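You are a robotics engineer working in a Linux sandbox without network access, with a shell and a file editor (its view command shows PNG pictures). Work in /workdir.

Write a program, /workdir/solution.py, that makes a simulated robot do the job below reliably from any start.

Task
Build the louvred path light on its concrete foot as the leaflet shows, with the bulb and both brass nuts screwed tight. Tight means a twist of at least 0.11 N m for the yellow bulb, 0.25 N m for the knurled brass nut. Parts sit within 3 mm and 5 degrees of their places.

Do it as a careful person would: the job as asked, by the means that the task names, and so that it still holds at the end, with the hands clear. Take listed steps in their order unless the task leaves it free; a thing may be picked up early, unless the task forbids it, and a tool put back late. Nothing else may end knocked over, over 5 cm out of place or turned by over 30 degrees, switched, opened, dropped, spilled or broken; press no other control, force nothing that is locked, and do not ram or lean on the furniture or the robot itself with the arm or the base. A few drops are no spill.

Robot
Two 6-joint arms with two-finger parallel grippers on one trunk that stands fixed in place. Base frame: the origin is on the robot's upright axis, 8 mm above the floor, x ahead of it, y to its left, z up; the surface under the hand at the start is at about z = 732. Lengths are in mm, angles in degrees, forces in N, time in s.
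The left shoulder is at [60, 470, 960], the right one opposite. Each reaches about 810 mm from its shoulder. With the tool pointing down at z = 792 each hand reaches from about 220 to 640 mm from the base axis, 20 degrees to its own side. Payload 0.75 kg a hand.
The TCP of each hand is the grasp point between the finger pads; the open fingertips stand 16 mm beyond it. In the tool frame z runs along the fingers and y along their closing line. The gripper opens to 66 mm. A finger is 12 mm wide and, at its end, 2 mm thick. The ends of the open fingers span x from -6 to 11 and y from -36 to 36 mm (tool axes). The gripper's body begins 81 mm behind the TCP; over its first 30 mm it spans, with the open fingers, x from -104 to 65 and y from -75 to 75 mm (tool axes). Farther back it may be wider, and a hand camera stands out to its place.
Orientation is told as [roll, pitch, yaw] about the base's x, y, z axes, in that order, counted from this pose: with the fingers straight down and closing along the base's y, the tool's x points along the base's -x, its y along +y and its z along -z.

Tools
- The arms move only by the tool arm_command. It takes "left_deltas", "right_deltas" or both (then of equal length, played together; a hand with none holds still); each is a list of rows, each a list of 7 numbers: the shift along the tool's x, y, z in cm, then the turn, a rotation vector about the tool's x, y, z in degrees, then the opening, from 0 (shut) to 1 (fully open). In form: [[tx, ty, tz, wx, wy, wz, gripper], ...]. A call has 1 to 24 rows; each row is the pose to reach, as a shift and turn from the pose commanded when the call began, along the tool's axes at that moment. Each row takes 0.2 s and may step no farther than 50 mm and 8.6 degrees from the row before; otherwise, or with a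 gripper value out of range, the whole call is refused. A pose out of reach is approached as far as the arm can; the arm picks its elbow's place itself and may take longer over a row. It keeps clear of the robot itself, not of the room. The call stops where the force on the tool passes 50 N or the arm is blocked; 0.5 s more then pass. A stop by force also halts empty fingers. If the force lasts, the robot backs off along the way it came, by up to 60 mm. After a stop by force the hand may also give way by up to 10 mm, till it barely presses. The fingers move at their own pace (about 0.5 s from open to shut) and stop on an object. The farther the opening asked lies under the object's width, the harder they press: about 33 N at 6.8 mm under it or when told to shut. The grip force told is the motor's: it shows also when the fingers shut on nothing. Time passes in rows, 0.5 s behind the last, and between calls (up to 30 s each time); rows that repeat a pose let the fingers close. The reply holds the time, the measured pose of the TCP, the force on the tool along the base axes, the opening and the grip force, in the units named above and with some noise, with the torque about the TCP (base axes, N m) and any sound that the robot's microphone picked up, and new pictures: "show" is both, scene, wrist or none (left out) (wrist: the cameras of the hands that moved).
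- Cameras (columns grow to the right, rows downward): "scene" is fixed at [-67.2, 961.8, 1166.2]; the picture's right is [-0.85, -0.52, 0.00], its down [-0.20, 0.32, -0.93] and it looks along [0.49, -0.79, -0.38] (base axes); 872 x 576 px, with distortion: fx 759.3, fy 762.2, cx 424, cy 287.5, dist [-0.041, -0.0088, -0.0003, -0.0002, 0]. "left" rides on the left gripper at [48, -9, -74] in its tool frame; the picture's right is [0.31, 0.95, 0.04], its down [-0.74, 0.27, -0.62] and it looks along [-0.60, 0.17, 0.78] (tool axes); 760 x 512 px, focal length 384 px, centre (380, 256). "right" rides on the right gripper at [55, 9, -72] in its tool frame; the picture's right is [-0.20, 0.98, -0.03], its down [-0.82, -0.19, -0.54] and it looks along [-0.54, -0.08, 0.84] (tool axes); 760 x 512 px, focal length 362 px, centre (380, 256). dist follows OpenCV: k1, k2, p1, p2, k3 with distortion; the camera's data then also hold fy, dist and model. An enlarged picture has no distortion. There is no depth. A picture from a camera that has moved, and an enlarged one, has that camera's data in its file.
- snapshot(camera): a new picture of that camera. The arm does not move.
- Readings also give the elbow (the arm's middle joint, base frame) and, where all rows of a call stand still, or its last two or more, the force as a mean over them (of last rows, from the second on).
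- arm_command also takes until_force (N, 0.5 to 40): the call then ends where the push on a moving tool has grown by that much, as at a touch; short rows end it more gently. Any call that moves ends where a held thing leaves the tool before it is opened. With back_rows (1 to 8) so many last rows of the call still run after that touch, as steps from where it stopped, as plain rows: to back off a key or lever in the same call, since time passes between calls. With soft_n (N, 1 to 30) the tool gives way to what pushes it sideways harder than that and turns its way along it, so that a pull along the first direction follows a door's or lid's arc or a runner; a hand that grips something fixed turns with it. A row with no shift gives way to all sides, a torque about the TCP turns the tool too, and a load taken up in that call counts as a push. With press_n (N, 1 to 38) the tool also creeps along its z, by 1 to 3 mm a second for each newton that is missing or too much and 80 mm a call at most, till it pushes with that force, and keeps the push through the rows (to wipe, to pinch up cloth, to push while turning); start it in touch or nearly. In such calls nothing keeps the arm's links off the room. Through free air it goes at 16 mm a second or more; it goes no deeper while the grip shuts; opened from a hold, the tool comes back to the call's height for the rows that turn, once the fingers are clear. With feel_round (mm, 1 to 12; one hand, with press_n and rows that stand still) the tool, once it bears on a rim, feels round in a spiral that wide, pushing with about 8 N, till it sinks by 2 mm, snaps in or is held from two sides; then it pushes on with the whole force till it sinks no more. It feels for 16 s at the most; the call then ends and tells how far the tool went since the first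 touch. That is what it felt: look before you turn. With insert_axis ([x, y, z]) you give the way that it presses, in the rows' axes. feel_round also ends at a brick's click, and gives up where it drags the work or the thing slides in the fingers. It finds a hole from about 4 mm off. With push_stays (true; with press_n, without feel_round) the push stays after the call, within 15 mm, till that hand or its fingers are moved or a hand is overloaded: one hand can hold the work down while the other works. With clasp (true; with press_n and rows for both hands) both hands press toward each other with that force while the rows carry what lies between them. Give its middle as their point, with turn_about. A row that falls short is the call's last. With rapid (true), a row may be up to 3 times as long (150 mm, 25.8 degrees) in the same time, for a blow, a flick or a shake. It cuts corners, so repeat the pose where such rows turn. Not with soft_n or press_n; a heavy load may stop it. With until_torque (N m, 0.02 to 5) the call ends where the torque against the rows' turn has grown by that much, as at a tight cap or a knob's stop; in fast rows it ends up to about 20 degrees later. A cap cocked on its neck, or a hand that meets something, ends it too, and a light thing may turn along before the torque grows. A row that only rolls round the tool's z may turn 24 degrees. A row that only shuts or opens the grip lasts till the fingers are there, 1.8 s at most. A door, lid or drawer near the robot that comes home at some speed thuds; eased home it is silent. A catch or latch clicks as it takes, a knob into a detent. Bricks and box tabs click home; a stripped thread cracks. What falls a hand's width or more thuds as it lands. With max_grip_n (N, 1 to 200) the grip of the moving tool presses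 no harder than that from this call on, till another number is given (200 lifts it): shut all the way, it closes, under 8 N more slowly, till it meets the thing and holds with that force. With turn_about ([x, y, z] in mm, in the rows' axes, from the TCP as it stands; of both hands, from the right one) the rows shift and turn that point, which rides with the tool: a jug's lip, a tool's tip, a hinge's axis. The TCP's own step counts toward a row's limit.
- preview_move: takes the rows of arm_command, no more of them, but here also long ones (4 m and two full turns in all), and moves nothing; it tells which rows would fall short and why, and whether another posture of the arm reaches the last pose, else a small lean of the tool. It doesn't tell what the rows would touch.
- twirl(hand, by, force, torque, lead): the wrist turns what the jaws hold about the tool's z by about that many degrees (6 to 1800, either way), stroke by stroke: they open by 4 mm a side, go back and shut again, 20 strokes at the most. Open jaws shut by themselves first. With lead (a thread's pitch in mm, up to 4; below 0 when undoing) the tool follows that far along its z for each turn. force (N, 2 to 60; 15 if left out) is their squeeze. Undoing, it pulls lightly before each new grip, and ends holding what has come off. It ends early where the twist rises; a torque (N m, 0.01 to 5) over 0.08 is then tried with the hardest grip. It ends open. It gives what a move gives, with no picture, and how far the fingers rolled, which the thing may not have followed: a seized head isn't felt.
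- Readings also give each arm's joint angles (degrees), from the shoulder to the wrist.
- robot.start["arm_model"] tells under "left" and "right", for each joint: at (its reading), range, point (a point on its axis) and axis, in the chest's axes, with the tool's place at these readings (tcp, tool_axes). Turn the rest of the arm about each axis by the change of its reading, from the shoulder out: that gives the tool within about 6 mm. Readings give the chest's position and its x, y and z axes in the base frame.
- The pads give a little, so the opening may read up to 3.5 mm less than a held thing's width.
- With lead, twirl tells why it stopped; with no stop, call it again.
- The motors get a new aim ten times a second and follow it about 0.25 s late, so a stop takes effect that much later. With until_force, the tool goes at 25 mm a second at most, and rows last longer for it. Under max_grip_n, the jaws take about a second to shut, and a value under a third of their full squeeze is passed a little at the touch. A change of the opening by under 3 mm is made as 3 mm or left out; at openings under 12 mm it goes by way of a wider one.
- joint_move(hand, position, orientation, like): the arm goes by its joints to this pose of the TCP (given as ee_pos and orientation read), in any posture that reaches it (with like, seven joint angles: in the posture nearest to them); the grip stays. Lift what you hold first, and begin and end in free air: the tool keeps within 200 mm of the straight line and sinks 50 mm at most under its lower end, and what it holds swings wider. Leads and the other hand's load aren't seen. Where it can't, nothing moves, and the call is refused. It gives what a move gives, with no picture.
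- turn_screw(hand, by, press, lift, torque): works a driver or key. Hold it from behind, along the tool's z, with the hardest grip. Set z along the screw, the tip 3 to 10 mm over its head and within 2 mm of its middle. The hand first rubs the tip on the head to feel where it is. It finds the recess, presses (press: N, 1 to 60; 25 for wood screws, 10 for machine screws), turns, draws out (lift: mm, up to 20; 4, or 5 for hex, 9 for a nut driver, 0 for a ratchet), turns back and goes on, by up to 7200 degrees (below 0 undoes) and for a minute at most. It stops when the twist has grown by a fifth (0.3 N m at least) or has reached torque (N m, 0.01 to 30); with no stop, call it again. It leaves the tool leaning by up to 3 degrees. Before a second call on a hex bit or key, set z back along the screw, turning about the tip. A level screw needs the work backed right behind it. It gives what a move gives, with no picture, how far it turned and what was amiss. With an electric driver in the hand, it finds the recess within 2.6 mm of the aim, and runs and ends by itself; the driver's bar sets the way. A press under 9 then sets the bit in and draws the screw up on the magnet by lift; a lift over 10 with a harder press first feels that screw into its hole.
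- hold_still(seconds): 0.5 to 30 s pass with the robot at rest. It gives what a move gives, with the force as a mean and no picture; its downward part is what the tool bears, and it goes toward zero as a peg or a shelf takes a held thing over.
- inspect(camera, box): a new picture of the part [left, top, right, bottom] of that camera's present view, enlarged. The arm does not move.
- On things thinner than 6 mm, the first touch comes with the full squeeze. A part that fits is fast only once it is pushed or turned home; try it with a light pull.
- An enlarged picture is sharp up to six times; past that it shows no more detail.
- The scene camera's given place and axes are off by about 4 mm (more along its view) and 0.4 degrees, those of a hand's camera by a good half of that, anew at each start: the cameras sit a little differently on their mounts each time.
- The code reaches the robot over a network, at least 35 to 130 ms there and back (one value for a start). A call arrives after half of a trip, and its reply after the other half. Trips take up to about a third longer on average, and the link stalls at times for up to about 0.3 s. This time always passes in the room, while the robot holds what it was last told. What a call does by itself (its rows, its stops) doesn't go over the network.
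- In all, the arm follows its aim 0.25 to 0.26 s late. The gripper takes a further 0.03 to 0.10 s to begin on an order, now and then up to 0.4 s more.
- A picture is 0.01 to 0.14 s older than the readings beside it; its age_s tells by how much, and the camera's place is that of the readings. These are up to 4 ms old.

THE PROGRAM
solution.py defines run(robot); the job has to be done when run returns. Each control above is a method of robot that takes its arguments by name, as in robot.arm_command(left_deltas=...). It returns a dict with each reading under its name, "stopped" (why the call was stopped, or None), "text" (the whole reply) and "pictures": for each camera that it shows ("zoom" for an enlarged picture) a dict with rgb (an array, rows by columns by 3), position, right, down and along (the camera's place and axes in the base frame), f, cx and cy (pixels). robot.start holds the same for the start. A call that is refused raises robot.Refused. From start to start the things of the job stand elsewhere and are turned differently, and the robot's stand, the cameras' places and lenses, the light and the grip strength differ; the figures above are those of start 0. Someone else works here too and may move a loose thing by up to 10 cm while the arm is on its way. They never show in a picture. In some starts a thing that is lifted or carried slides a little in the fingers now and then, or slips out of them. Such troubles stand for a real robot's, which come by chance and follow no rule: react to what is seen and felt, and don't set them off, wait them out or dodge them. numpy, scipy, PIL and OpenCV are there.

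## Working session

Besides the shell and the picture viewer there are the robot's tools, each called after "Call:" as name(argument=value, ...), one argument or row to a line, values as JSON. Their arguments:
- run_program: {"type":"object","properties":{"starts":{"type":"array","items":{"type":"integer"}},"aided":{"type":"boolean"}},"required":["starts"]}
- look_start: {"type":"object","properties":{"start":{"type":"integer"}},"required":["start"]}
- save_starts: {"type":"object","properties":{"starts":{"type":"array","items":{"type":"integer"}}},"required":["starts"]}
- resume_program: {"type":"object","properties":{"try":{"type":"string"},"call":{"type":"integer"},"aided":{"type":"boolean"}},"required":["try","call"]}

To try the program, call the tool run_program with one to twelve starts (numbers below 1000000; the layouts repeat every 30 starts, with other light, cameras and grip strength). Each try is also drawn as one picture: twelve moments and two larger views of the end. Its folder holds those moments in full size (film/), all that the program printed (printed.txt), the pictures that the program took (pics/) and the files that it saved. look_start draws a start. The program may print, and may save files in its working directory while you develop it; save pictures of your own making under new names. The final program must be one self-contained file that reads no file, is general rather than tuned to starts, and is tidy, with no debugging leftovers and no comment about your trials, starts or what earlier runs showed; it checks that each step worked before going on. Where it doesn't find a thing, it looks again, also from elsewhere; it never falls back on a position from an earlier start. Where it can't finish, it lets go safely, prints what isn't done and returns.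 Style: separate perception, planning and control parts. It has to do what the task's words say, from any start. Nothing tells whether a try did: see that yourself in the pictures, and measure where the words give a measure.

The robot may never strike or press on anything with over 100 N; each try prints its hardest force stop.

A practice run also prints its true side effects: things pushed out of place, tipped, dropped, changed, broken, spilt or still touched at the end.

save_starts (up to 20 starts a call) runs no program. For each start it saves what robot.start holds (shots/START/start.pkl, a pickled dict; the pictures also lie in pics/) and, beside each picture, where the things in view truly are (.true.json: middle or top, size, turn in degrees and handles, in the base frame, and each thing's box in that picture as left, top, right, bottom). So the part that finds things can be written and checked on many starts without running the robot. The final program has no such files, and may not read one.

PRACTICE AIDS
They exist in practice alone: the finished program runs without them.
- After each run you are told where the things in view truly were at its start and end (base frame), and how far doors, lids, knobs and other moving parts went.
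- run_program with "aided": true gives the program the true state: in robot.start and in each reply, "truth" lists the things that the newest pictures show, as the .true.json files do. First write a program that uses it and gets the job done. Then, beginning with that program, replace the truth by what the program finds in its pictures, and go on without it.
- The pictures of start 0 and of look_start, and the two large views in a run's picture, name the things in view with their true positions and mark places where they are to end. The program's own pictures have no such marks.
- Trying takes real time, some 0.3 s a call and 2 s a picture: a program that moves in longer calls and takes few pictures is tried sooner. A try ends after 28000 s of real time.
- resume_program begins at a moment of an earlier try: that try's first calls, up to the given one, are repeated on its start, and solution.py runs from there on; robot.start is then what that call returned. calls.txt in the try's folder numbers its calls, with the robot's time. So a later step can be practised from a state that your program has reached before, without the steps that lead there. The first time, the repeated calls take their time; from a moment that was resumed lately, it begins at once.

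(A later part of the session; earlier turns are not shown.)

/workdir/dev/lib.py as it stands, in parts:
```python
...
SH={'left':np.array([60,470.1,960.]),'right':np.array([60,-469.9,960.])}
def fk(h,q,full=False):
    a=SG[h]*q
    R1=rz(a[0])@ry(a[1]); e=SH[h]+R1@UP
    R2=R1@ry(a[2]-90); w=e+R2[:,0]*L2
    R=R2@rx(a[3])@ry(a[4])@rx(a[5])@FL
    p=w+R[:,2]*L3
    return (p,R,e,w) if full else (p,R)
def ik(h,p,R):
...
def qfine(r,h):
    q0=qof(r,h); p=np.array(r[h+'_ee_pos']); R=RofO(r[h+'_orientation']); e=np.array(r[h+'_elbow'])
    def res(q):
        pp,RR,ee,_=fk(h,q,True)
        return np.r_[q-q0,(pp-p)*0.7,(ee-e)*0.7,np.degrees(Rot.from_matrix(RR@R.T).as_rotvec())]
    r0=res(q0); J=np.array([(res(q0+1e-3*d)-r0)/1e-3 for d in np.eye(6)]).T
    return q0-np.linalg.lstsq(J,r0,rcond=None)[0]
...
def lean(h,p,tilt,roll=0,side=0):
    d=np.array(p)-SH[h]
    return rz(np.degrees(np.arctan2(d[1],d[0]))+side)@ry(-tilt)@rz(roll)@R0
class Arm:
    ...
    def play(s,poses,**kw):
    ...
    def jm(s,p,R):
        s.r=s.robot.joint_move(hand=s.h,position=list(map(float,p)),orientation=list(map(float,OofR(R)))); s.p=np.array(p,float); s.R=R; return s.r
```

Call:
run_program(
  starts=[0,1,9],
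  aided=true,
)

```text
start 0: the program ran to its end; ended at 328 s after 124 calls; force stops 0; side effects: none; picture: runs/004_start0/film.png
truly, at the start (base frame, mm): concrete lamp foot middle [466.0, 209.0, 812.0], turned -68.0 degrees; tinted lamp jar middle [572.0, 343.0, 787.0], turned 89.0 degrees; white spacer tube middle [524.0, -131.0, 747.0], turned -49.0 degrees; white spacer tube middle [566.0, 219.0, 758.0], turned -27.0 degrees; green louvre ring middle [298.0, 431.0, 752.0], turned -2.0 degrees; white spacer tube middle [341.0, 102.0, 758.0], turned -134.0 degrees; white spacer tube middle [360.0, 54.0, 758.0], turned 115.0 degrees; green louvre ring middle [500.0, 567.0, 749.0], turned -6.0 degrees; white spacer tube middle [613.0, 250.0, 747.0], turned 73.0 degrees; white spacer tube middle [555.0, -96.0, 758.0], turned 148.0 degrees; black lamp hood middle [566.0, 0.0, 766.0], turned -92.0 degrees; yellow bulb middle [522.0, 313.0, 761.0], turned -98.0 degrees; knurled brass nut middle [518.0, -101.0, 751.0], turned -166.0 degrees; knurled brass nut middle [433.0, -56.0, 751.0], turned 138.0 degrees; path light board middle [455.0, 213.0, 744.0], turned -82.0 degrees
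truly, at the end (base frame, mm): concrete lamp foot middle [466.0, 209.0, 812.0], turned -68.0 degrees; tinted lamp jar middle [572.0, 343.0, 787.0], turned 89.0 degrees; white spacer tube middle [524.0, -131.0, 747.0], turned -49.0 degrees; white spacer tube middle [566.0, 219.0, 758.0], turned -27.0 degrees; green louvre ring middle [298.0, 431.0, 752.0], turned -2.0 degrees; white spacer tube middle [341.0, 102.0, 758.0], turned -134.0 degrees; white spacer tube middle [360.0, 54.0, 758.0], turned 115.0 degrees; green louvre ring middle [500.0, 567.0, 749.0], turned -6.0 degrees; white spacer tube middle [613.0, 250.0, 747.0], turned 73.0 degrees; white spacer tube middle [555.0, -96.0, 758.0], turned 148.0 degrees; black lamp hood middle [566.0, 0.0, 766.0], turned -92.0 degrees; yellow bulb middle [522.0, 313.0, 761.0], turned -98.0 degrees; knurled brass nut middle [518.0, -101.0, 751.0], turned -166.0 degrees; knurled brass nut middle [433.0, -56.0, 751.0], turned 138.0 degrees; path light board middle [455.0, 213.0, 744.0], turned -82.0 degrees; black lamp holder middle [528.0, 745.0, 761.0], turned -114.0 degrees
.07  0.41  0.03  0.41  0.11] [-1.0, -0.2, 0.7]
right r1 [ 53.24  15.98  86.05  -0.69  83.01 -69.73] [-0.07  1.24  0.24  0.01 -0.09 -0.14] [1.2, 1.4, -1.1]
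right r2 [67.28 43.12 44.59 -2.54 80.83 -5.4 ] [ 0.27  1.84  0.9  -0.09 -0.27  0.44] [1.4, 6.1, -0.2]
right r3 [55.35 12.16 89.26 -1.22 85.18 82.82] [ 0.04  0.63  0.73 -0.01 -0.2   0.08] [-1.1, -0.1, -1.3]
right r4 [56.08 18.21 91.7   5.75 55.12 48.42] [ 0.01  1.21  0.11 -0.24  0.19 -0.1 ] [-1.7, -2.7, -0.9]
right r5 [58.41 11.11 99.71 -9.34 71.34 19.31] [-0.18  0.82  0.57  0.07 -0.2  -0.17] [-2.6, -5.2, -3.3]
right r6 [54.76 15.85 95.47  3.13 61.54 54.47] [-0.21  1.42  0.43  0.04 -0.13 -0.46] [-0.5, -0.3, -2.2]
right r7 [ 41.68  10.36  90.87   8.82  77.16 -32.09] [ 0.04  0.85  0.41 -0.03 -0.15 -0.09] [2.1, 2.2, 1.7]
right r8 [ 56.33  47.68  41.47  -3.53  91.03 116.01] [ 0.03  1.46  1.32  0.06 -0.81 -0.15] [8.9, 15.3, 3.4]
right r9 [ 51.16   9.44 101.06  12.03  46.32  32.57] [-0.12  1.06  0.39  0.32  0.24 -0.42] [1.6, 1.0, -0.1]
right r10 [ 33.63  20.29  90.49   2.05  50.6  -62.94] [-0.12  1.17  0.51 -0.32 -0.02  0.09] [-2.3, -2.3, -1.7]
right r11 [ 51.86   9.44 102.35  12.64  49.61   7.28] [-0.38  1.35  0.17  0.27  0.16 -0.43] [-1.2, -1.0, -2.0]
right r12 [ 50.97  32.82  72.05  -4.07  53.99 -65.89] [-0.21  1.35  0.37  0.22  0.13 -0.49] [1.4, 1.6, 0.7]
right r13 [56.44 34.37 57.35 -1.44 90.88 18.7 ] [-0.08  1.31  0.61 -0.    0.14  0.03] [1.9, 3.4, 1.1]
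right r14 [ 43.07  16.15  91.55  -2.16  50.27 -33.81] [-0.24  1.23 -0.01 -0.03  0.06 -0.04] [1.3, 1.2, 0.1]
right r15 [  52.22   24.38   83.89   -3.59  100.45 -114.77] [-0.03  1.19  0.47 -0.04 -0.09 -0.05] [0.0, -0.5, -1.4]
right r16 [ 43.59  24.35  73.42  -1.85  98.54 103.72] [-0.17  1.33  0.35 -0.07  0.1  -0.27] [-3.9, -3.6, -3.3]
right r17 [37.64 20.65 76.64 -0.73 70.12 77.57] [-0.04  1.41  0.69 -0.07 -0.6  -0.22] [7.6, 6.3, 2.9]
right r18 [52.12 15.32 87.95 -0.75 77.31  5.49] [ 0.05  0.65  0.91  0.09  0.04 -0.11] [-2.9, -3.2, -2.5]
right r19 [59.49 29.75 72.44  4.93 59.74 -7.47] [ 0.15  1.63  0.08 -0.27  0.39  0.33] [-1.2, -2.0, -1.1]
right r20 [53.18 23.36 78.95  9.77 74.26 -6.27] [-0.    1.29  0.32 -0.29  0.27  0.18] [-0.2, -0.7, -2.4]
right r21 [  33.85   18.3    80.25    0.92   64.44 -102.51] [ 0.05  1.28  0.41  0.07  0.14 -0.11] [1.3, 0.5, -1.3]
right r22 [58.02 21.34 80.66 -3.37 74.52 30.63] [-0.04  1.32  0.49 -0.05 -0.45 -0.16] [1.6, 1.4, -1.0]
right r23 [54.   31.46 63.22  0.03 99.71 90.75] [ 0.14  1.43  0.14 -0.06 -0.12  0.19] [5.2, 5.9, 0.8]

start 1: the program ran to its end; ended at 321 s after 124 calls; force stops 0; side effects: none; picture: runs/004_start1/film.png
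truly, at the start (base frame, mm): concrete lamp foot middle [520.0, 225.0, 820.0], turned -86.0 degrees; tinted lamp jar middle [585.0, 323.0, 793.0], turned 17.0 degrees; white spacer tube middle [658.0, 154.0, 763.0], turned -37.0 degrees; white spacer tube middle [350.0, 280.0, 763.0], turned 147.0 degrees; green louvre ring middle [346.0, 454.0, 757.0], turned -66.0 degrees; white spacer tube middle [578.0, -115.0, 763.0], turned 126.0 degrees; white spacer tube middle [436.0, -97.0, 763.0], turned -39.0 degrees; green louvre ring middle [545.0, 486.0, 757.0], turned -27.0 degrees; white spacer tube middle [420.0, -149.0, 763.0], turned -47.0 degrees; white spacer tube middle [541.0, 130.0, 763.0], turned -154.0 degrees; black lamp hood middle [593.0, 5.0, 772.0], turned -18.0 degrees; yellow bulb middle [415.0, 327.0, 766.0], turned 122.0 degrees; knurled brass nut middle [386.0, 103.0, 756.0], turned 163.0 degrees; knurled brass nut middle [488.0, -57.0, 756.0], turned 96.0 degrees; path light board middle [500.0, 203.0, 749.0], turned -82.0 degrees
truly, at the end (base frame, mm): concrete lamp foot middle [520.0, 225.0, 820.0], turned -86.0 degrees; tinted lamp jar middle [585.0, 323.0, 793.0], turned 17.0 degrees; white spacer tube middle [658.0, 154.0, 763.0], turned -37.0 degrees; white spacer tube middle [350.0, 280.0, 763.0], turned 147.0 degrees; green louvre ring middle [346.0, 454.0, 757.0], turned -66.0 degrees; white spacer tube middle [578.0, -115.0, 763.0], turned 126.0 degrees; white spacer tube middle [436.0, -97.0, 763.0], turned -39.0 degrees; green louvre ring middle [545.0, 486.0, 757.0], turned -27.0 degrees; white spacer tube middle [420.0, -149.0, 763.0], turned -47.0 degrees; white spacer tube middle [541.0, 130.0, 763.0], turned -154.0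 degrees; black lamp hood middle [593.0, 5.0, 772.0], turned -18.0 degrees; yellow bulb middle [415.0, 327.0, 766.0], turned 122.0 degrees; knurled brass nut middle [386.0, 103.0, 756.0], turned 163.0 degrees; knurled brass nut middle [488.0, -57.0, 756.0], turned 96.0 degrees; path light board middle [500.0, 203.0, 749.0], turned -82.0 degrees
09  1.63 -0.04 -0.05 -0.07 -0.02] [5.7, 6.7, 0.9]
right r1 [ 53.2   16.02  86.21  -0.74  83.12 -69.73] [-0.1   1.28  0.39 -0.04  0.03 -0.14] [2.2, 4.0, 1.0]
right r2 [67.02 42.89 44.38 -2.37 80.95 -6.09] [ 0.01  1.61  0.69  0.07 -0.15 -0.24] [6.4, 14.2, 3.3]
right r3 [55.3  12.9  88.48 -1.21 85.58 82.84] [-0.01  1.37 -0.05 -0.01  0.2   0.09] [2.7, 5.1, 1.2]
right r4 [56.06 18.23 91.8   6.1  55.15 48.21] [-0.02  1.22  0.21  0.1   0.22 -0.31] [-2.3, -2.3, -1.3]
right r5 [58.43 11.53 99.46 -9.2  71.43 19.09] [-0.16  1.24  0.32  0.21 -0.11 -0.38] [-0.3, -2.5, -2.1]
right r6 [54.89 15.86 95.02  3.28 61.72 54.9 ] [-0.08  1.43 -0.02  0.19  0.06 -0.03] [-0.1, -1.1, -1.6]
right r7 [ 41.61  10.65  90.6    8.72  77.41 -32.06] [-0.03  1.14  0.14 -0.12  0.1  -0.05] [2.1, 0.7, 0.3]
right r8 [ 56.36  48.13  40.09  -3.29  91.7  116.01] [ 0.07  1.9  -0.06  0.31 -0.14 -0.16] [8.1, 11.6, 2.9]
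right r9 [ 51.16   9.45 101.02  12.13  46.17  32.42] [-0.13  1.07  0.35  0.41  0.09 -0.57] [1.1, 1.3, 0.7]
right r10 [ 33.68  20.49  90.31   2.5   50.56 -63.32] [-0.07  1.36  0.33  0.13 -0.06 -0.29] [3.4, 2.7, 1.1]
right r11 [ 52.08   9.35 102.83  12.39  49.33   7.54] [-0.17  1.26  0.66  0.03 -0.12 -0.17] [-0.8, -1.2, -2.3]
right r12 [ 51.17  33.1   71.89  -4.29  53.81 -65.67] [ 0.    1.62  0.2   0.   -0.05 -0.27] [4.6, 4.9, 1.3]
right r13 [56.41 34.91 56.74 -1.47 90.65 18.65] [-0.1   1.85  0.   -0.04 -0.09 -0.03] [3.0, 4.9, 0.0]
right r14 [ 43.32  16.32  92.15  -2.12  50.43 -33.88] [ 0.01  1.4   0.59  0.01  0.22 -0.11] [-2.5, -1.8, -3.9]
right r15 [  52.13   24.54   83.95   -3.34  100.39 -114.62] [-0.12  1.35  0.53  0.22 -0.15  0.11] [-1.7, -2.2, -2.8]
right r16 [ 43.83  24.24  73.58  -1.82  98.09 103.92] [ 0.07  1.22  0.52 -0.05 -0.35 -0.07] [-1.3, -1.0, -2.5]
right r17 [37.55 20.86 75.77 -0.33 70.95 77.39] [-0.12  1.62 -0.18  0.32  0.23 -0.39] [4.3, 4.1, 2.4]
right r18 [51.96 16.18 87.41 -0.71 77.45  5.51] [-0.1   1.51  0.37  0.14  0.19 -0.09] [-2.9, -3.3, -3.3]
right r19 [59.36 29.49 73.21  5.07 59.25 -7.69] [ 0.02  1.37  0.85 -0.13 -0.1   0.12] [-0.3, -1.0, -0.7]
right r20 [53.27 23.54 79.05  9.78 73.95 -6.25] [ 0.09  1.48  0.42 -0.28 -0.04  0.19] [-2.2, -2.5, -2.9]
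right r21 [  33.81   18.03   80.37    0.81   64.18 -102.6 ] [ 0.    1.01  0.53 -0.04 -0.12 -0.2 ] [2.4, 2.4, 2.4]
right r22 [58.08 21.21 80.26 -3.18 74.94 30.77] [ 0.02  1.19  0.09  0.14 -0.03 -0.02] [4.4, 6.5, 2.1]
right r23 [53.73 31.14 63.57  0.16 99.69 90.33] [-0.13  1.12  0.49  0.07 -0.14 -0.24] [-5.9, -8.1, -3.5]

start 9: the program ran to its end; ended at 320 s after 124 calls; force stops 0; side effects: none; picture: runs/004_start9/film.png
truly, at the start (base frame, mm): concrete lamp foot middle [417.0, 245.0, 814.0], turned -71.0 degrees; tinted lamp jar middle [410.0, 367.0, 788.0], turned 104.0 degrees; white spacer tube middle [367.0, 60.0, 758.0], turned 3.0 degrees; white spacer tube middle [277.0, 55.0, 747.0], turned 90.0 degrees; green louvre ring middle [263.0, 440.0, 753.0], turned 88.0 degrees; white spacer tube middle [443.0, -121.0, 747.0], turned 136.0 degrees; white spacer tube middle [547.0, 153.0, 758.0], turned -43.0 degrees; green louvre ring middle [527.0, 444.0, 753.0], turned 170.0 degrees; white spacer tube middle [544.0, 272.0, 758.0], turned 78.0 degrees; white spacer tube middle [369.0, -136.0, 740.0], turned 1.0 degrees; black lamp hood middle [560.0, 9.0, 767.0], turned -126.0 degrees; yellow bulb middle [288.0, 247.0, 761.0], turned 113.0 degrees; knurled brass nut middle [261.0, 166.0, 740.0], turned -164.0 degrees; knurled brass nut middle [399.0, -24.0, 752.0], turned 135.0 degrees; path light board middle [417.0, 233.0, 745.0], turned -82.0 degrees
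truly, at the end (base frame, mm): concrete lamp foot middle [417.0, 245.0, 814.0], turned -71.0 degrees; tinted lamp jar middle [410.0, 367.0, 788.0], turned 104.0 degrees; white spacer tube middle [367.0, 60.0, 758.0], turned 3.0 degrees; white spacer tube middle [277.0, 55.0, 747.0], turned 90.0 degrees; green louvre ring middle [263.0, 440.0, 753.0], turned 88.0 degrees; white spacer tube middle [443.0, -121.0, 747.0], turned 136.0 degrees; white spacer tube middle [547.0, 153.0, 758.0], turned -43.0 degrees; green louvre ring middle [527.0, 444.0, 753.0], turned 170.0 degrees; white spacer tube middle [544.0, 272.0, 758.0], turned 78.0 degrees; white spacer tube middle [369.0, -136.0, 740.0], turned 1.0 degrees; black lamp hood middle [560.0, 9.0, 767.0], turned -126.0 degrees; yellow bulb middle [288.0, 247.0, 761.0], turned 113.0 degrees; knurled brass nut middle [261.0, 166.0, 740.0], turned -164.0 degrees; knurled brass nut middle [399.0, -24.0, 752.0], turned 135.0 degrees; path light board middle [417.0, 233.0, 745.0], turned -82.0 degrees; black lamp holder middle [457.0, 764.0, 761.0], turned -101.0 degrees
2 118.03] [ 0.08  1.5   0.4  -0.04 -0.12 -0.05] [0.8, 1.7, -0.4]
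right r1 [ 53.24  15.98  86.14  -0.54  82.95 -69.54] [-0.06  1.24  0.32  0.17 -0.14  0.05] [-0.6, -0.4, -0.6]
right r2 [66.9  42.68 43.63 -2.53 81.31 -5.79] [-0.11  1.39 -0.06 -0.09  0.21  0.06] [3.9, 9.1, 3.8]
right r3 [55.23 12.76 88.53 -1.11 85.41 82.75] [-0.08  1.23  0.01  0.1   0.02  0.  ] [3.6, 4.3, 1.1]
right r4 [56.15 18.72 91.72  5.78 55.18 48.64] [ 0.08  1.72  0.13 -0.22  0.25  0.12] [2.4, 3.6, 1.3]
right r5 [58.52 11.51 99.07 -9.32 71.86 19.12] [-0.07  1.22 -0.08  0.1   0.32 -0.35] [1.0, 2.1, -1.0]
right r6 [54.84 15.89 95.49  3.   61.65 54.78] [-0.13  1.46  0.45 -0.08 -0.01 -0.15] [-0.6, 1.0, -1.1]
right r7 [ 41.68  10.67  90.9    8.57  77.19 -32.07] [ 0.04  1.15  0.44 -0.27 -0.12 -0.07] [2.2, 2.2, -0.1]
right r8 [ 56.18  47.85  40.4   -3.57  91.97 116.01] [-0.12  1.63  0.25  0.02  0.13 -0.15] [5.6, 7.6, 1.7]
right r9 [ 51.08   9.88 100.68  11.52  46.25  32.76] [-0.21  1.5   0.02 -0.19  0.17 -0.23] [3.0, 1.9, -1.5]
right r10 [ 33.95  20.45  90.27   2.08  50.87 -62.76] [ 0.19  1.33  0.29 -0.29  0.26  0.27] [1.2, -0.8, -0.6]
right r11 [ 52.42   9.28 102.32  12.19  49.66   7.85] [ 0.17  1.19  0.14 -0.18  0.2   0.14] [4.2, 3.2, 1.6]
right r12 [ 51.16  33.    72.24  -4.12  53.64 -65.6 ] [-0.01  1.53  0.56  0.17 -0.21 -0.2 ] [5.9, 7.5, 0.8]
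right r13 [56.48 34.59 57.12 -1.45 90.9  18.73] [-0.03  1.53  0.38 -0.01  0.17  0.05] [-3.6, -4.2, -4.2]
right r14 [ 43.29  16.33  91.74  -2.08  50.17 -34.  ] [-0.03  1.41  0.17  0.05 -0.04 -0.22] [4.8, 5.5, 2.4]
right r15 [  52.37   24.36   83.88   -3.54  100.36 -114.89] [ 0.11  1.17  0.46  0.01 -0.18 -0.16] [-0.4, -0.5, -1.7]
right r16 [ 43.56  24.37  73.81  -1.83  98.25 103.86] [-0.2   1.35  0.74 -0.05 -0.19 -0.13] [-3.3, -3.5, -4.4]
right r17 [37.56 20.84 76.31 -0.56 70.45 77.52] [-0.11  1.6   0.35  0.1  -0.27 -0.27] [8.5, 6.0, 2.9]
right r18 [52.1  15.83 87.31 -0.9  77.36  5.55] [ 0.04  1.17  0.27 -0.05  0.09 -0.05] [1.9, 1.5, -0.2]
right r19 [59.23 29.83 72.61  4.84 59.41 -7.88] [-0.11  1.71  0.25 -0.36  0.06 -0.07] [-0.9, -2.8, -1.8]
right r20 [53.15 23.65 78.84 10.12 73.89 -6.51] [-0.03  1.59  0.22  0.05 -0.1  -0.06] [4.6, 6.1, 1.0]
right r21 [  33.91   18.61   80.03    0.67   64.16 -102.57] [ 0.11  1.6   0.18 -0.18 -0.13 -0.17] [5.0, 3.5, 1.5]
right r22 [58.13 21.32 80.43 -3.41 74.99 30.93] [ 0.07  1.3   0.26 -0.09  0.02  0.14] [1.6, 3.3, 0.2]
right r23 [53.89 31.33 63.39  0.2  99.93 90.71] [0.02 1.31 0.31 0.11 0.1  0.15] [-5.5, -7.1, -3.7]
```

```bash
cd /workdir; ls runs
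```

```text
002_start0
003_start0
004_start0
004_start1
004_start9
```

```bash
cd /workdir/dev; grep ' j' ../runs/004_start0/printed.txt | sed 's/\[[^]]*\]//' | head -12; cat > t.py <<'EOF'
from lib import *
np.set_printoptions(precision=2,suppress=True,linewidth=150)
for s in (0,1,9):
    st,log=pickle.load(open(f'../runs/004_start{s}/log.pkl','rb'))
    for h in ['left','right']:
        L=[e for e in log if e['h']==h]
        print(s,h,'dead',np.array([(L[2*j]['q'][j]-L[2*j+1]['q'][j])/2 for j in range(6)]),'mid',np.array([(L[2*j]['q'][j]+L[2*j+1]['q'][j])/2-L[2*j]['qc'][j] for j in range(6)]))
        X=[];Y=[]
        for e in L[12:]:
            p,R,el,w=fk(h,e['q'],True); u=(w-SH[h])*[1,1,0]; u/=np.linalg.norm(u)
            X.append([(el-SH[h])@u,(w-el)@u,(p-w)@u]); Y.append(e['q']-e['qc'])
        X=np.array(X)/300;Y=np.array(Y)
        c=np.linalg.lstsq(X,Y,rcond=None)[0]; print('  sag',c[:,1],c[:,2],c[:,4],'std',(Y-X@c).std(0))
EOF
python3 t.py
```

```text
left j0+1  [ 0.06  0.25 -0.13 -0.1   0.11 -0.2 ] [-1.5, 0.1, 0.4]
left j0-1  [-0.22  0.37  0.11  0.06 -0.14 -0.01] [2.9, -1.8, 4.0]
left j1+1  [-0.13  2.15  0.12 -0.07  0.16 -0.15] [6.8, -4.8, -1.8]
left j1-1  [-0.04 -0.08  0.15 -0.06  0.12  0.05] [1.7, -0.3, 4.3]
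left j2+1  [-0.04  0.24  0.77  0.05  0.22  0.03] [-8.1, 6.0, -2.8]
left j2-1  [-0.03  0.24 -0.05  0.01 -0.06  0.14] [0.5, 0.9, 2.3]
left j3+1  [-0.03  0.28  0.06  0.37 -0.05 -0.06] [2.4, -1.6, 3.4]
left j3-1  [-0.07  0.3   0.21 -0.31 -0.08  0.02] [-1.8, 1.4, 0.8]
left j4+1  [-0.05  0.3   0.21 -0.08  0.08  0.05] [1.8, -1.2, 3.4]
left j4-1  [-0.03  0.29  0.22  0.03 -0.4   0.04] [-0.4, -0.1, 2.1]
left j5+1  [-0.04  0.3   0.21  0.   -0.13  0.24] [-3.9, 2.0, -0.3]
left j5-1  [-0.03  0.3   0.21 -0.11 -0.13 -0.19] [0.3, -0.7, 1.4]
0 left dead [0.14 1.11 0.41 0.34 0.24 0.22] mid [-0.08  1.04  0.36  0.03 -0.16  0.02]
  sag [0.87 0.79 0.15] [0.34 0.31 0.68] [-0.02 -0.07  0.24] std [0.16 0.23 0.3  0.17 0.2  0.2 ]
0 right dead [0.13 1.29 0.46 0.19 0.06 0.14] mid [-0.06  1.67  0.36  0.06 -0.01  0.05]
  sag [1.31 0.49 0.48] [ 0.69  0.1  -0.34] [-0.33  0.11  0.58] std [0.12 0.2  0.27 0.15 0.27 0.21]
1 left dead [0.16 1.   0.47 0.27 0.3  0.11] mid [0.11 1.49 0.36 0.06 0.   0.05]
  sag [1.13 0.81 0.07] [0.18 0.33 0.46] [-0.19 -0.01  0.1 ] std [0.09 0.15 0.17 0.13 0.13 0.19]
1 right dead [0.08 1.16 0.59 0.17 0.38 0.13] mid [ 0.04  1.41  0.32  0.11  0.26 -0.05]
  sag [1.04 0.82 0.21] [-0.04  0.34  0.06] [-0.51  0.26  0.25] std [0.07 0.17 0.27 0.16 0.12 0.16]
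9 left dead [0.16 1.14 0.48 0.22 0.5  0.22] mid [0.05 1.37 0.54 0.01 0.12 0.03]
  sag [0.97 0.82 0.24] [-0.04  0.35 -0.58] [ 0.03 -0.06  0.85] std [0.09 0.19 0.24 0.13 0.17 0.12]
9 right dead [0.18 1.13 0.59 0.19 0.39 0.22] mid [ 0.04  1.39  0.2  -0.17  0.11 -0.03]
  sag [0.54 1.1  0.66] [ 0.26  0.15 -0.33] [0.01 0.   0.18] std [0.11 0.13 0.18 0.13 0.16 0.15]
```

```bash
cd /workdir/dev; cat > sfm.py <<'EOF'
from lib import *
import cv2, sys
import scipy.sparse as sp
from scipy.sparse.linalg import spsolve
np.set_printoptions(precision=2,suppress=True,linewidth=150)
def camof(p): return np.array(p['position'],float), np.array([p['right'],p['down'],p['along']],float).T
def orth(R): u,_,v=np.linalg.svd(R); return u@v
def skew(v):
    S=np.zeros(v.shape[:-1]+(3,3)); S[...,0,1]=-v[...,2];S[...,0,2]=v[...,1];S[...,1,0]=v[...,2];S[...,1,2]=-v[...,0];S[...,2,0]=-v[...,1];S[...,2,1]=v[...,0]; return S
def tracks(log):
    sift=cv2.SIFT_create(3000,contrastThreshold=0.015,edgeThreshold=12,enable_precise_upscale=True)
    masks={}
    for h in set(e['h'] for e in log):
        mx=np.percentile([cv2.cvtColor(e['pic']['rgb'],cv2.COLOR_RGB2GRAY) for e in log if e['h']==h],85,axis=0)
        masks[h]=cv2.erode((mx>85).astype(np.uint8),np.ones((15,15)))
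    F=[]
    for e in log:
        g=cv2.cvtColor(e['pic']['rgb'],cv2.COLOR_RGB2GRAY)
        k,d=sift.detectAndCompute(g,masks[e['h']]); p=e['pic']
        d=np.sqrt(d/d.sum(1,keepdims=True))
        F.append(((np.array([x.pt for x in k])+0.5-[p['cx'],p['cy']])/p['f'],d))
    par={}
    def find(a):
        while par.setdefault(a,a)!=a: par[a]=par[par[a]]; a=par[a]
        return a
    for i in range(len(log)):
        for j in range(i):
            S=F[i][1]@F[j][1].T
            b=S.argmax(1); s1=S.max(1); back=S.argmax(0); S[np.arange(len(b)),b]=0; s2=S.max(1)
            ok=np.flatnonzero((np.sqrt(np.maximum(1-s1,0))<0.75*np.sqrt(1-s2))&(back[b]==np.arange(len(b))))
            if len(ok)<12: continue
            (ci,Ri),(cj,Rj)=camof(log[i]['pic']),camof(log[j]['pic'])
            if np.linalg.norm(ci-cj)>25:
                di=np.c_[F[i][0][ok],np.ones(len(ok))]@Ri.T; dj=np.c_[F[j][0][b[ok]],np.ones(len(ok))]@Rj.T
                n=np.cross(di,cj-ci); n/=np.linalg.norm(n,axis=1)[:,None]
                ok=ok[np.abs((n*dj).sum(1))/np.linalg.norm(dj,axis=1)<0.25]
                if len(ok)<12: continue
            E,m=cv2.findEssentialMat(F[i][0][ok],F[j][0][b[ok]],np.eye(3),cv2.USAC_DEFAULT,0.999,1.2/380)
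            if m is None or m.sum()<12: continue
            for a in ok[m.ravel()>0]: par[find((i,a))]=find((j,b[a]))
    T={}
    for a in list(par): T.setdefault(find(a),[]).append(a)
    T=[t for t in T.values() if len(t)>=3 and len(set(i for i,_ in t))==len(t)]
    return [[(i,F[i][0][k]) for i,k in t] for t in T]
def solve(log,T):
    C=np.array([camof(e['pic'])[0] for e in log]); R=np.array([orth(camof(e['pic'])[1]) for e in log]); C0,Rr=C.copy(),R.copy()
    X=[];ci=[];pi=[];uv=[]
    for t in T:
        I=[i for i,_ in t]; d=np.array([R[i]@np.r_[u,1] for i,u in t]); d/=np.linalg.norm(d,axis=1)[:,None]
        if (d@d.T).min()>np.cos(np.radians(10)): continue
        M=np.eye(3)-d[:,:,None]*d[:,None]; x=np.linalg.solve(M.sum(0),np.einsum('nij,nj->i',M,C[I]))
        v=x-C[I]
        if ((v*d).sum(1)/np.linalg.norm(v,axis=1)).min()<np.cos(np.radians(9)): continue
        ci+=I; pi+=[len(X)]*len(I); uv+=[u for _,u in t]; X.append(x)
    X=np.array(X);ci=np.array(ci);pi=np.array(pi);uv=np.array(uv); n=len(log); N=len(ci)
    for it in range(45):
        sc=max(0.6,20*0.8**it)
        v=X[pi]-C[ci]; Rt=R[ci].transpose(0,2,1); y=np.einsum('nij,nj->ni',Rt,v); r=(y[:,:2]/y[:,2:]-uv)*380
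        P=np.zeros((N,2,3)); P[:,0,0]=P[:,1,1]=1/y[:,2]; P[:,:,2]=-y[:,:2]/y[:,2:]**2; JX=380*P@Rt
        w=1/np.sqrt(1+(r**2).sum(1)/sc**2)
        Jb=np.concatenate([-JX,JX@skew(v),JX],2)*w[:,None,None]
        cols=np.concatenate([ci[:,None]*6+np.arange(6),6*n+pi[:,None]*3+np.arange(3)],1)
        J=sp.csr_matrix((Jb.ravel(),(np.repeat(np.arange(2*N),9),np.repeat(cols,2,0).ravel())),shape=(2*N,6*n+3*len(X)))
        pw=np.tile([1/30**2]*3+[1/0.2**2]*3,n); pr=np.c_[C-C0,Rot.from_matrix(R@Rr.transpose(0,2,1)).as_rotvec()].ravel()
        H=(J.T@J+sp.diags(np.r_[pw,np.full(3*len(X),1e-4)])).tocsc(); g=J.T@(r*w[:,None]).ravel(); g[:6*n]+=pw*pr
        d=-spsolve(H,g); dc=d[:6*n].reshape(n,6)
        C+=dc[:,:3]; R=Rot.from_rotvec(dc[:,3:]).as_matrix()@R; X+=d[6*n:].reshape(-1,3)
    e=np.linalg.norm(r,axis=1); print('pts',len(X),'obs',N,'median',np.median(e),'inl',(e<1.5).mean())
    cnt=np.bincount(ci[e<1.5],minlength=n); print(cnt)
    return C,R,X,cnt
if __name__=='__main__':
    for run in sys.argv[1:]:
        st,log=pickle.load(open(f'../runs/{run}/log.pkl','rb'))
        t=time.time(); T=tracks(log); print(len(T),time.time()-t)
        pickle.dump(solve(log,T),open(f'../runs/{run}/sfm.pkl','wb')); print(time.time()-t)
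EOF
python3 sfm.py 004_start0 004_start1 004_start9
```

```text
2492 17.872737884521484
pts 1624 obs 10301 median 0.41123941355214655 inl 0.7903116202310455
[130 140 136 130 132 119 130 141 134 128 148 151 166 105 104  47  89  65  88 153 164 163 139  25 162 117 107  23 108  89 150  48  76 121  23  23 131
 129  97 132 119 123 124 116 135 151 125 121  40  56 148  44 189 116 112 163  32 202 118 186 108 198 180   2   0  38 127 157 129 101 190  28]
170.35072255134583
3187 23.178578853607178
pts 1897 obs 12979 median 0.38249874783044985 inl 0.8110794360120194
[291 290 244 296 284 280 285 318 291 309 297 306 153  97 192  59 112  82 136 124 214 250 137  24 192 127 156  55  94  86 143  36 113  99  25  49 117
 135 112 138 120 141 129 125 133 126 130 121  34  51 180  26 189 139 102 172  38 259  92 154 133 150 188   2   0  30 147 174 194  79 193  28]
258.44838762283325
2645 20.21253275871277
pts 1591 obs 10497 median 0.4277385556932223 inl 0.7919405544441269
[157 145 116 138 134 144 157 156 138 147 160 136 117  65  90  38  90  33 113 101 182 200 128  20 106 126 122  25 116  70 130  46  79  81  19  16 146
 137 104 158 119 146 144 138 147 129 138 134  49  72 213  31 171 121 134 141  34 191 105 213 107 195 168   0   0  31 140 224 135 103 219  35]
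104.33579444885254
```

```bash
cd /workdir/dev; cat > fitk.py <<'EOF'
from sfm import *
from scipy.optimize import least_squares
def levers(h,q):
    a=SG[h]*q; p,R,el,w=fk(h,q,True)
    R1=rz(a[0]); R2=R1@ry(a[1]+a[2]-90); R3=R2@rx(a[3])
    ax=[np.array([0,0,1.]),R1[:,1],R1[:,1],R2[:,0],R3[:,1],R[:,2]]; pt=[SH[h],SH[h],el,w,w,w]
    ms=[(0.79,SH[h]+(el-SH[h])*0.68,1),(0.74,el+(w-el)*0.62,2),(0.9,w+R[:,2]*85-R[:,0]*12,5)]
    return np.array([sum(m*np.cross(c-pt[j],[0,0,-9.81e-3])@ax[j] for m,c,k in ms if k>=j) for j in range(6)])*SG[h]
for run in sys.argv[2:]:
    st,log=pickle.load(open(f'../runs/{run}/log.pkl','rb')); C,R,X,cnt=pickle.load(open(f'../runs/{run}/sfm.pkl','rb'))
    I=[i for i in range(len(log)) if cnt[i]>=45]
    mount={}
    for h in SH:
        L=[(fk(h,e['q']),camof(e['pic'])) for e in log if e['h']==h]
        mount[h]=(np.mean([a[1].T@(b[0]-a[0]) for a,b in L],0),orth(np.mean([a[1].T@b[1] for a,b in L],0)))
        print(h,'mount',mount[h][0],np.std([a[1].T@(b[0]-a[0]) for a,b in L],0))
    tau={i:levers(log[i]['h'],log[i]['q']) for i in I}
    mode=sys.argv[1]
    sig=np.r_[[5]*6,[2.]*3,[.3]*3,np.array([0.01,1,1,3,3,3])*('s' in mode)+1e-4,np.array([0.01,0.01,0.01,1,1,1])*('b' in mode)+1e-4,np.array([10,10,10,5,5,5])*('t' in mode)+1e-4]; K=len(sig)
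    def err(x):
        G=Rot.from_rotvec(x[:3],degrees=True).as_matrix(); out=[]
        for i in I:
            h=log[i]['h']; a=x[7:7+K] if h=='left' else x[7+K:]
            p,Q=fk(h,log[i]['q']+a[:6]+a[12:18]*tau[i]+a[18:24]*np.tanh(tau[i]/0.05))
            p=p+Q@a[24:27]; Q=Q@Rot.from_rotvec(a[27:30],degrees=True).as_matrix()
            c=p+Q@(mount[h][0]+a[6:9]); Rc=Q@Rot.from_rotvec(a[9:12],degrees=True).as_matrix()@mount[h][1]
            o=np.array([450,200,750]); ct=G@(C[i]-o)*(1+x[6]/100)+o+x[3:6]
            out.append(np.r_[ct-c,Rot.from_matrix(G@R[i]@Rc.T).as_rotvec(degrees=True)])
        return np.array(out)
    f=lambda x:np.r_[(err(x)*[1,1,1,4,4,4]).ravel(),x[7:]/np.tile(sig,2)]
    x=least_squares(f,np.zeros(7+2*K),loss='soft_l1',f_scale=2,max_nfev=15).x
    print(run,'global',x[:7]); print(x[7:7+K].reshape(-1,6)); print(x[7+K:].reshape(-1,6)); E=err(x); print('rms',np.sqrt((E**2).mean(0)),'med',np.median(np.abs(E),0))
    if 'v' in mode:
        for i,e in zip(I,E): print(log[i]['h'][0],log[i]['tag'],cnt[i],e,tau[i][3:],log[i]['q'].round(0))
EOF
python3 fitk.py 0 004_start0 | grep -v '0.  *-*0.  *-*0. '; python3 fitk.py sb 004_start0 | tail -12;  python3 fitk.py sbtv 004_start1
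```

```text
left mount [ 47.54  -9.75 -73.38] [0.2  0.17 0.14]
right mount [ 53.65   8.93 -72.31] [0.18 0.15 0.14]
004_start0 global [ 0.13 -2.41 -1.11 14.53  0.74  8.28 -1.97]
[[-0.06 -0.2   0.14 -0.09 -2.63  0.2 ]
 [-0.48  0.46  0.14  0.21  0.03 -0.01]
[[ 1.04  0.13 -0.26 -2.49 -3.12  6.29]
 [ 1.72  1.62  2.13  0.06  0.14 -0.01]
rms [0.32 0.37 0.42 0.07 0.07 0.05] med [0.19 0.24 0.3  0.04 0.04 0.03]
004_start0 global [ 0.11 -2.41 -1.11 14.54  0.63  8.27 -1.97]
[[-0.06 -0.16 -0.1  -0.07 -2.63  0.18]
 [-0.53  0.47  0.1   0.2   0.02 -0.01]
 [-0.   -0.    0.06  0.39  0.19  0.09]
 [ 0.   -0.   -0.   -0.02 -0.07  0.01]
 [-0.    0.    0.    0.    0.   -0.  ]]
[[ 1.04  0.16 -0.4  -2.51 -3.13  6.3 ]
 [ 1.71  1.63  1.93  0.05  0.15 -0.01]
 [ 0.   -0.    0.04  0.23 -0.24  0.05]
 [ 0.    0.   -0.   -0.04  0.03  0.08]
 [ 0.    0.    0.    0.    0.    0.  ]]
rms [0.33 0.37 0.42 0.07 0.07 0.05] med [0.18 0.23 0.28 0.03 0.04 0.03]
left mount [ 44.92 -14.94 -68.46] [0.16 0.17 0.15]
right mount [ 46.65  16.03 -74.54] [0.18 0.17 0.18]
004_start1 global [-0.12 -1.57  0.13  6.8   3.25 -8.06  0.56]
[[ 0.75  1.33 -0.39 -2.82  1.33 -0.86]
 [-0.02  0.06  0.09 -0.    0.    0.  ]
 [ 0.   -0.03  0.01 -0.15 -0.08  0.2 ]
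 [-0.    0.   -0.    0.   -0.    0.06]
 [-0.63  1.6   2.23  0.1   0.06  0.86]]
[[ 2.81  2.09 -0.64 -7.56  0.57 -0.93]
 [ 0.19  0.03 -0.01 -0.    0.01 -0.  ]
 [-0.   -0.04 -0.04 -0.8  -0.44 -0.03]
 [-0.    0.   -0.    0.11 -0.21  0.07]
 [ 4.82  0.62 -0.14 -0.22  0.09 -0.93]]
rms [0.43 0.67 0.61 0.12 0.09 0.07] med [0.24 0.21 0.42 0.06 0.06 0.04]
l j0+1 291 [ 0.21  0.03  0.2  -0.07  0.08 -0.  ] [ 0.    0.09 -0.  ] [33. 12. 95. -0. 74.  0.]
l j0-1 290 [-0.09 -0.04  0.04  0.03 -0.02 -0.05] [0.   0.09 0.  ] [33. 12. 95.  0. 74.  0.]
l j1+1 244 [ 0.26 -0.06 -0.36  0.01  0.01  0.01] [ 0.    0.07 -0.  ] [33. 14. 95. -0. 74.  0.]
l j1-1 296 [ 0.3   0.06 -0.04 -0.04  0.03 -0.  ] [ 0.    0.09 -0.  ] [33. 12. 95. -0. 74.  0.]
l j2+1 284 [ 0.04  0.12 -0.3  -0.01  0.05  0.03] [ 0.    0.09 -0.  ] [33. 12. 96. -0. 74.  0.]
l j2-1 280 [ 0.05  0.12 -0.19  0.01 -0.01 -0.01] [ 0.   0.1 -0. ] [33. 12. 95. -0. 74.  0.]
l j3+1 285 [-0.04 -0.02 -0.15 -0.02  0.02  0.02] [-0.   0.1  0. ] [33. 12. 95.  0. 74. -0.]
l j3-1 318 [-0.09 -0.05 -0.37 -0.03  0.02 -0.  ] [ 0.   0.1 -0. ] [33. 12. 95. -0. 74. -0.]
l j4+1 291 [-0.11 -0.06 -0.24 -0.06  0.06  0.07] [ 0.    0.09 -0.  ] [33. 12. 95. -0. 74. -0.]
l j4-1 309 [ 0.24  0.27 -0.   -0.06  0.06  0.08] [ 0.   0.1 -0. ] [33. 12. 95. -0. 74. -0.]
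l j5+1 297 [ 0.19  0.19 -0.09 -0.02 -0.    0.02] [ 0.   0.1 -0. ] [33. 12. 95. -0. 74.  0.]
l j5-1 306 [ 0.26  0.14 -0.07 -0.05  0.04  0.04] [ 0.   0.1 -0. ] [33. 12. 95. -0. 74. -0.]
l r0 153 [-0.1  -0.42  0.64  0.28  0.04  0.04] [-0.05  0.36 -0.03] [ -3. -11. 130.  -3.  39. -43.]
l r1 97 [-0.61 -0.12 -0.67  0.06 -0.11  0.03] [-0.09 -0.02  0.  ] [ 12.  -5. 118.  -0.  70. -88.]
l r2 192 [ 0.57 -0.04  0.57 -0.16  0.13 -0.01] [-0.13 -0.08  0.02] [47. 24. 72.  9. 98. -6.]
l r3 59 [-0.45  0.04  0.43  0.08 -0.08  0.16] [-0.12 -0.27  0.04] [ 11.  39.  52.   1. 111. -81.]
l r4 112 [ 0.32 -0.71 -0.48 -0.1   0.08 -0.05] [-0.06  0.29  0.02] [47. 26. 73.  9. 66. 20.]
l r5 82 [-0.6  -0.08  0.13 -0.04 -0.09 -0.05] [-0.01 -0.17 -0.01] [ 37.   5. 105.   5.  90.  31.]
l r6 136 [ 0.21 -0.55 -0.67 -0.04  0.06  0.01] [-0.07  0.09  0.01] [41. 29. 62.  5. 91.  0.]
l r7 124 [-0.36  0.16 -0.27  0.1   0.04 -0.06] [-0.12  0.12 -0.01] [  8. -22. 127.   2.  68. -76.]
l r8 214 [-0.08 -0.8   0.49  0.09  0.05  0.05] [0.1  0.21 0.03] [58. 18. 79.  0. 66. 90.]
l r9 250 [ 0.1  -1.12  0.54  0.06  0.14  0.08] [0.11 0.08 0.01] [59. 38. 51. -1. 87. 81.]
l r10 137 [-0.24 -0.08  0.25 -0.01  0.04 -0.02] [-0.1   0.3  -0.04] [ 27. -23. 128.  -0.  52. -84.]
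l r12 192 [-0.46  0.22 -0.18  0.05 -0.11 -0.03] [0.08 0.2  0.01] [ 31. -17. 128.  -2.  59.  39.]
l r13 127 [ 0.17 -0.21  0.45  0.13  0.02  0.08] [ 0.09 -0.04 -0.01] [21. 27. 66. -5. 98. 12.]
l r14 156 [-0.05  0.22  0.65  0.14  0.04  0.1 ] [ 0.01  0.   -0.  ] [  6.   7.  96.  -3.  85. -11.]
l r15 55 [ 0.95  0.35 -0.22 -0.37  0.29 -0.05] [-0.08 -0.08  0.02] [ 55.  26.  76.   1.  89. -46.]
l r16 94 [-0.26  0.12 -0.39  0.29 -0.07 -0.18] [-0.08  0.27  0.02] [ 5. 11. 92. 10. 64. 16.]
l r17 86 [-0.16 -0.77  0.61  0.15 -0.06  0.03] [-0.06  0.1  -0.01] [ 30.  16.  95.  -3.  65. -67.]
l r18 143 [-0.52 -0.38 -1.02  0.29 -0.16  0.07] [ 0.11  0.23 -0.01] [ 15.  -5. 119. -10.  56.  16.]
l r20 113 [ 0.61  0.27  0.19 -0.18  0.17 -0.17] [-0.16  0.21  0.  ] [ 40.   0. 114.  11.  56. -39.]
l r21 99 [ 0.43  0.17 -0.17  0.05  0.02  0.01] [-0.14 -0.11  0.02] [ 13.  17.  86.   7.  92. -29.]
l r23 49 [-0.67 -0.01  0.62  0.04  0.02 -0.03] [ 0.07 -0.11 -0.01] [ 33.  11. 102.   2.  72. 112.]
r j0+1 117 [ 0.41  0.23  1.17 -0.02  0.16  0.03] [ 0.    0.09 -0.  ] [43. 23. 78. -0. 80. -0.]
r j0-1 135 [ 0.1   0.41  0.59 -0.03  0.15 -0.03] [ 0.    0.09 -0.  ] [43. 23. 78. -0. 80.  0.]
r j1+1 112 [-0.07  0.56  0.98 -0.03  0.07  0.06] [-0.    0.07  0.  ] [43. 25. 78.  0. 80. -0.]
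r j1-1 138 [-0.14  0.38  0.14 -0.03 -0.06  0.01] [-0.   0.1  0. ] [43. 23. 78.  0. 80. -0.]
r j2+1 120 [ 0.14  0.01  1.02 -0.04  0.08  0.06] [-0.    0.09  0.  ] [43. 23. 78.  0. 80.  0.]
r j2-1 141 [-0.11  0.17 -0.44  0.02  0.01 -0.06] [ 0.   0.1 -0. ] [43. 23. 77. -0. 80.  0.]
r j3+1 129 [-0.17  0.21  0.26 -0.01 -0.02  0.04] [-0.   0.1  0. ] [43. 23. 77.  0. 80.  0.]
r j3-1 125 [-0.36 -0.17 -0.13  0.08 -0.08  0.08] [ 0.   0.1 -0. ] [43. 23. 77. -0. 80. -0.]
r j4+1 133 [-0.1   0.61  0.43 -0.04 -0.04  0.02] [-0.    0.09  0.  ] [43. 23. 78.  0. 80. -0.]
r j4-1 126 [-0.24  0.04 -0.1   0.11 -0.06 -0.01] [-0.   0.1  0. ] [43. 23. 77.  0. 80. -0.]
r j5+1 130 [-0.27 -0.17 -0.36  0.1  -0.09  0.04] [-0.   0.1  0. ] [43. 23. 77.  0. 80.  0.]
r j5-1 121 [-0.09 -0.04  1.11 -0.04  0.    0.06] [-0.   0.1  0. ] [43. 24. 78.  0. 80. -0.]
r r1 51 [-0.98  3.95  1.47 -0.15 -0.13 -0.16] [-0.09 -0.03  0.01] [ 53.  16.  86.  -1.  83. -70.]
r r2 180 [ 1.3   1.25 -0.22 -0.22  0.01 -0.06] [ 0.02  0.26 -0.01] [67. 43. 44. -2. 81. -6.]
r r4 189 [ 0.16  0.18 -0.66 -0.04 -0.04 -0.06] [0.02 0.26 0.03] [56. 18. 92.  6. 55. 48.]
r r5 139 [-0.1  -1.33 -1.64  0.18 -0.03  0.  ] [ 0.13  0.06 -0.02] [58. 12. 99. -9. 71. 19.]
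r r6 102 [ 0.01 -0.06 -0.61 -0.04 -0.01  0.02] [0.05 0.16 0.01] [55. 16. 95.  3. 62. 55.]
r r7 172 [-0.96 -0.61 -0.64  0.17 -0.02  0.05] [-0.16  0.1   0.01] [ 42.  11.  91.   9.  77. -32.]
r r9 259 [-0.22  0.05 -0.91 -0.08 -0.08 -0.04] [-0.04  0.37  0.04] [ 51.   9. 101.  12.  46.  32.]
r r10 92 [-0.01 -0.48 -0.64  0.07 -0.13  0.04] [-0.11  0.28 -0.03] [ 34.  20.  90.   3.  51. -63.]
r r11 154 [-0.4  -0.41 -1.23  0.07 -0.1  -0.03] [-0.09  0.33  0.03] [ 52.   9. 103.  12.  49.   8.]
r r12 133 [ 1.03  0.08 -0.07 -0.03  0.14 -0.18] [-0.05  0.31 -0.04] [ 51.  33.  72.  -4.  54. -66.]
r r13 150 [ 0.98  0.52  0.04 -0.01  0.16 -0.04] [ 0.05  0.07 -0.  ] [56. 35. 57. -1. 91. 19.]
r r14 188 [-0.25 -0.47 -0.63 -0.02 -0.06 -0.1 ] [-0.04  0.35 -0.02] [ 43.  16.  92.  -2.  50. -34.]
r r18 147 [-0.36 -1.03  0.41  0.08 -0.02  0.13] [ 0.02  0.09 -0.  ] [52. 16. 87. -1. 77.  6.]
r r19 174 [ 0.66  0.79 -0.14 -0.1   0.06 -0.09] [-0.06  0.33  0.  ] [59. 29. 73.  5. 59. -8.]
r r20 194 [ 0.24  0.3  -0.59  0.17  0.04 -0.02] [-0.13  0.15  0.02] [53. 24. 79. 10. 74. -6.]
r r21 79 [ 0.21 -0.5   1.21 -0.04  0.01  0.1 ] [-0.11  0.2  -0.03] [  34.   18.   80.    1.   64. -103.]
r r22 193 [-0.17  0.34  0.41 -0.19  0.04 -0.01] [ 0.09  0.14 -0.  ] [58. 21. 80. -3. 75. 31.]
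```

```bash
cd /workdir; cat > solution.py <<'EOF'
import sys; sys.path.insert(0,'/workdir/dev')
from lib import *
def run(robot):
    log=[]
    A={h:Arm(robot,h) for h in ['left','right']}
    def rec(a,tag):
        r=a.r; log.append(dict(h=a.h,tag=tag,q=qfine(r,a.h),qc=ik(a.h,a.p,a.R),t=r['clock'],F=r[a.h+'_contact_force'],T=r[a.h+'_wrist_torque']))
    h='left'; o=A['right']; p=[330,-440,1030]; o.jm(p,lean(o.h,p,0))
    a=A[h]; p=[470,200,950]; a.jm(p,lean(h,p,0))
    q=ik(h,a.p,a.R)
    for j in range(6):
        d=np.eye(6)[j]; big=[.6,2.6,1.2,.9,.9,.9][j]
        a.play([fk(h,q+d*x) for x in (-2,-3,-3,-2,-1,-.5,0)]); rec(a,f'j{j}')
        x=0
        for dx in [0,0]+[.04]*10+[.3,0,.3,0,-big,0,0]+[-.04]*6+[-.3,0,-.3,0]:
            x+=dx; a.play([fk(h,q+d*x)]); rec(a,f'j{j}')
    pickle.dump(log,open('log.pkl','wb'))
EOF
cat > dev/t.py <<'EOF'
from lib import *
import glob
np.set_printoptions(precision=2,suppress=True,linewidth=250)
log=pickle.load(open(sorted(glob.glob('../runs/*/log.pkl'))[-1],'rb'))
for j in range(6):
    L=[e for e in log if e['tag']==f'j{j}']; c0=L[0]['qc'][j]
    tau=[]
    for e in L:
        p,R=fk('left',e['q']); p2,R2=fk('left',e['q']+np.eye(6)[j]*np.degrees(1e-4))
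        tau.append(((p2-p)/1000@e['F']+Rot.from_matrix(R2@R.T).as_rotvec()@e['T'])/1e-4)
    f=lambda v:' '.join(f'{int(round(100*x)):4d}' for x in v)
    print(j,'c',f([e['qc'][j]-c0 for e in L])); print(j,'q',f([e['q'][j]-c0 for e in L])); print(j,'T',f(tau))
EOF
```

```text
(no output)
```

Call:
run_program(
  starts=[0],
  aided=true,
)

```text
start 0: the program ran to its end; ended at 162 s after 182 calls; force stops 0; side effects: none; picture: runs/005_start0/film.png
truly, at the start (base frame, mm): concrete lamp foot middle [466.0, 209.0, 812.0], turned -68.0 degrees; tinted lamp jar middle [572.0, 343.0, 787.0], turned 89.0 degrees; white spacer tube middle [524.0, -131.0, 747.0], turned -49.0 degrees; white spacer tube middle [566.0, 219.0, 758.0], turned -27.0 degrees; green louvre ring middle [298.0, 431.0, 752.0], turned -2.0 degrees; white spacer tube middle [341.0, 102.0, 758.0], turned -134.0 degrees; white spacer tube middle [360.0, 54.0, 758.0], turned 115.0 degrees; green louvre ring middle [500.0, 567.0, 749.0], turned -6.0 degrees; white spacer tube middle [613.0, 250.0, 747.0], turned 73.0 degrees; white spacer tube middle [555.0, -96.0, 758.0], turned 148.0 degrees; black lamp hood middle [566.0, 0.0, 766.0], turned -92.0 degrees; yellow bulb middle [522.0, 313.0, 761.0], turned -98.0 degrees; knurled brass nut middle [518.0, -101.0, 751.0], turned -166.0 degrees; knurled brass nut middle [433.0, -56.0, 751.0], turned 138.0 degrees; path light board middle [455.0, 213.0, 744.0], turned -82.0 degrees
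truly, at the end (base frame, mm): concrete lamp foot middle [466.0, 209.0, 812.0], turned -68.0 degrees; tinted lamp jar middle [572.0, 343.0, 787.0], turned 89.0 degrees; white spacer tube middle [524.0, -131.0, 747.0], turned -49.0 degrees; white spacer tube middle [566.0, 219.0, 758.0], turned -27.0 degrees; green louvre ring middle [298.0, 431.0, 752.0], turned -2.0 degrees; white spacer tube middle [341.0, 102.0, 758.0], turned -134.0 degrees; white spacer tube middle [360.0, 54.0, 758.0], turned 115.0 degrees; green louvre ring middle [500.0, 567.0, 749.0], turned -6.0 degrees; white spacer tube middle [613.0, 250.0, 747.0], turned 73.0 degrees; white spacer tube middle [555.0, -96.0, 758.0], turned 148.0 degrees; black lamp hood middle [566.0, 0.0, 766.0], turned -92.0 degrees; yellow bulb middle [522.0, 313.0, 761.0], turned -98.0 degrees; knurled brass nut middle [518.0, -101.0, 751.0], turned -166.0 degrees; knurled brass nut middle [433.0, -56.0, 751.0], turned 138.0 degrees; path light board middle [455.0, 213.0, 744.0], turned -82.0 degrees; path light leaflet middle [770.0, 292.0, 865.0], turned -80.0 degrees
```

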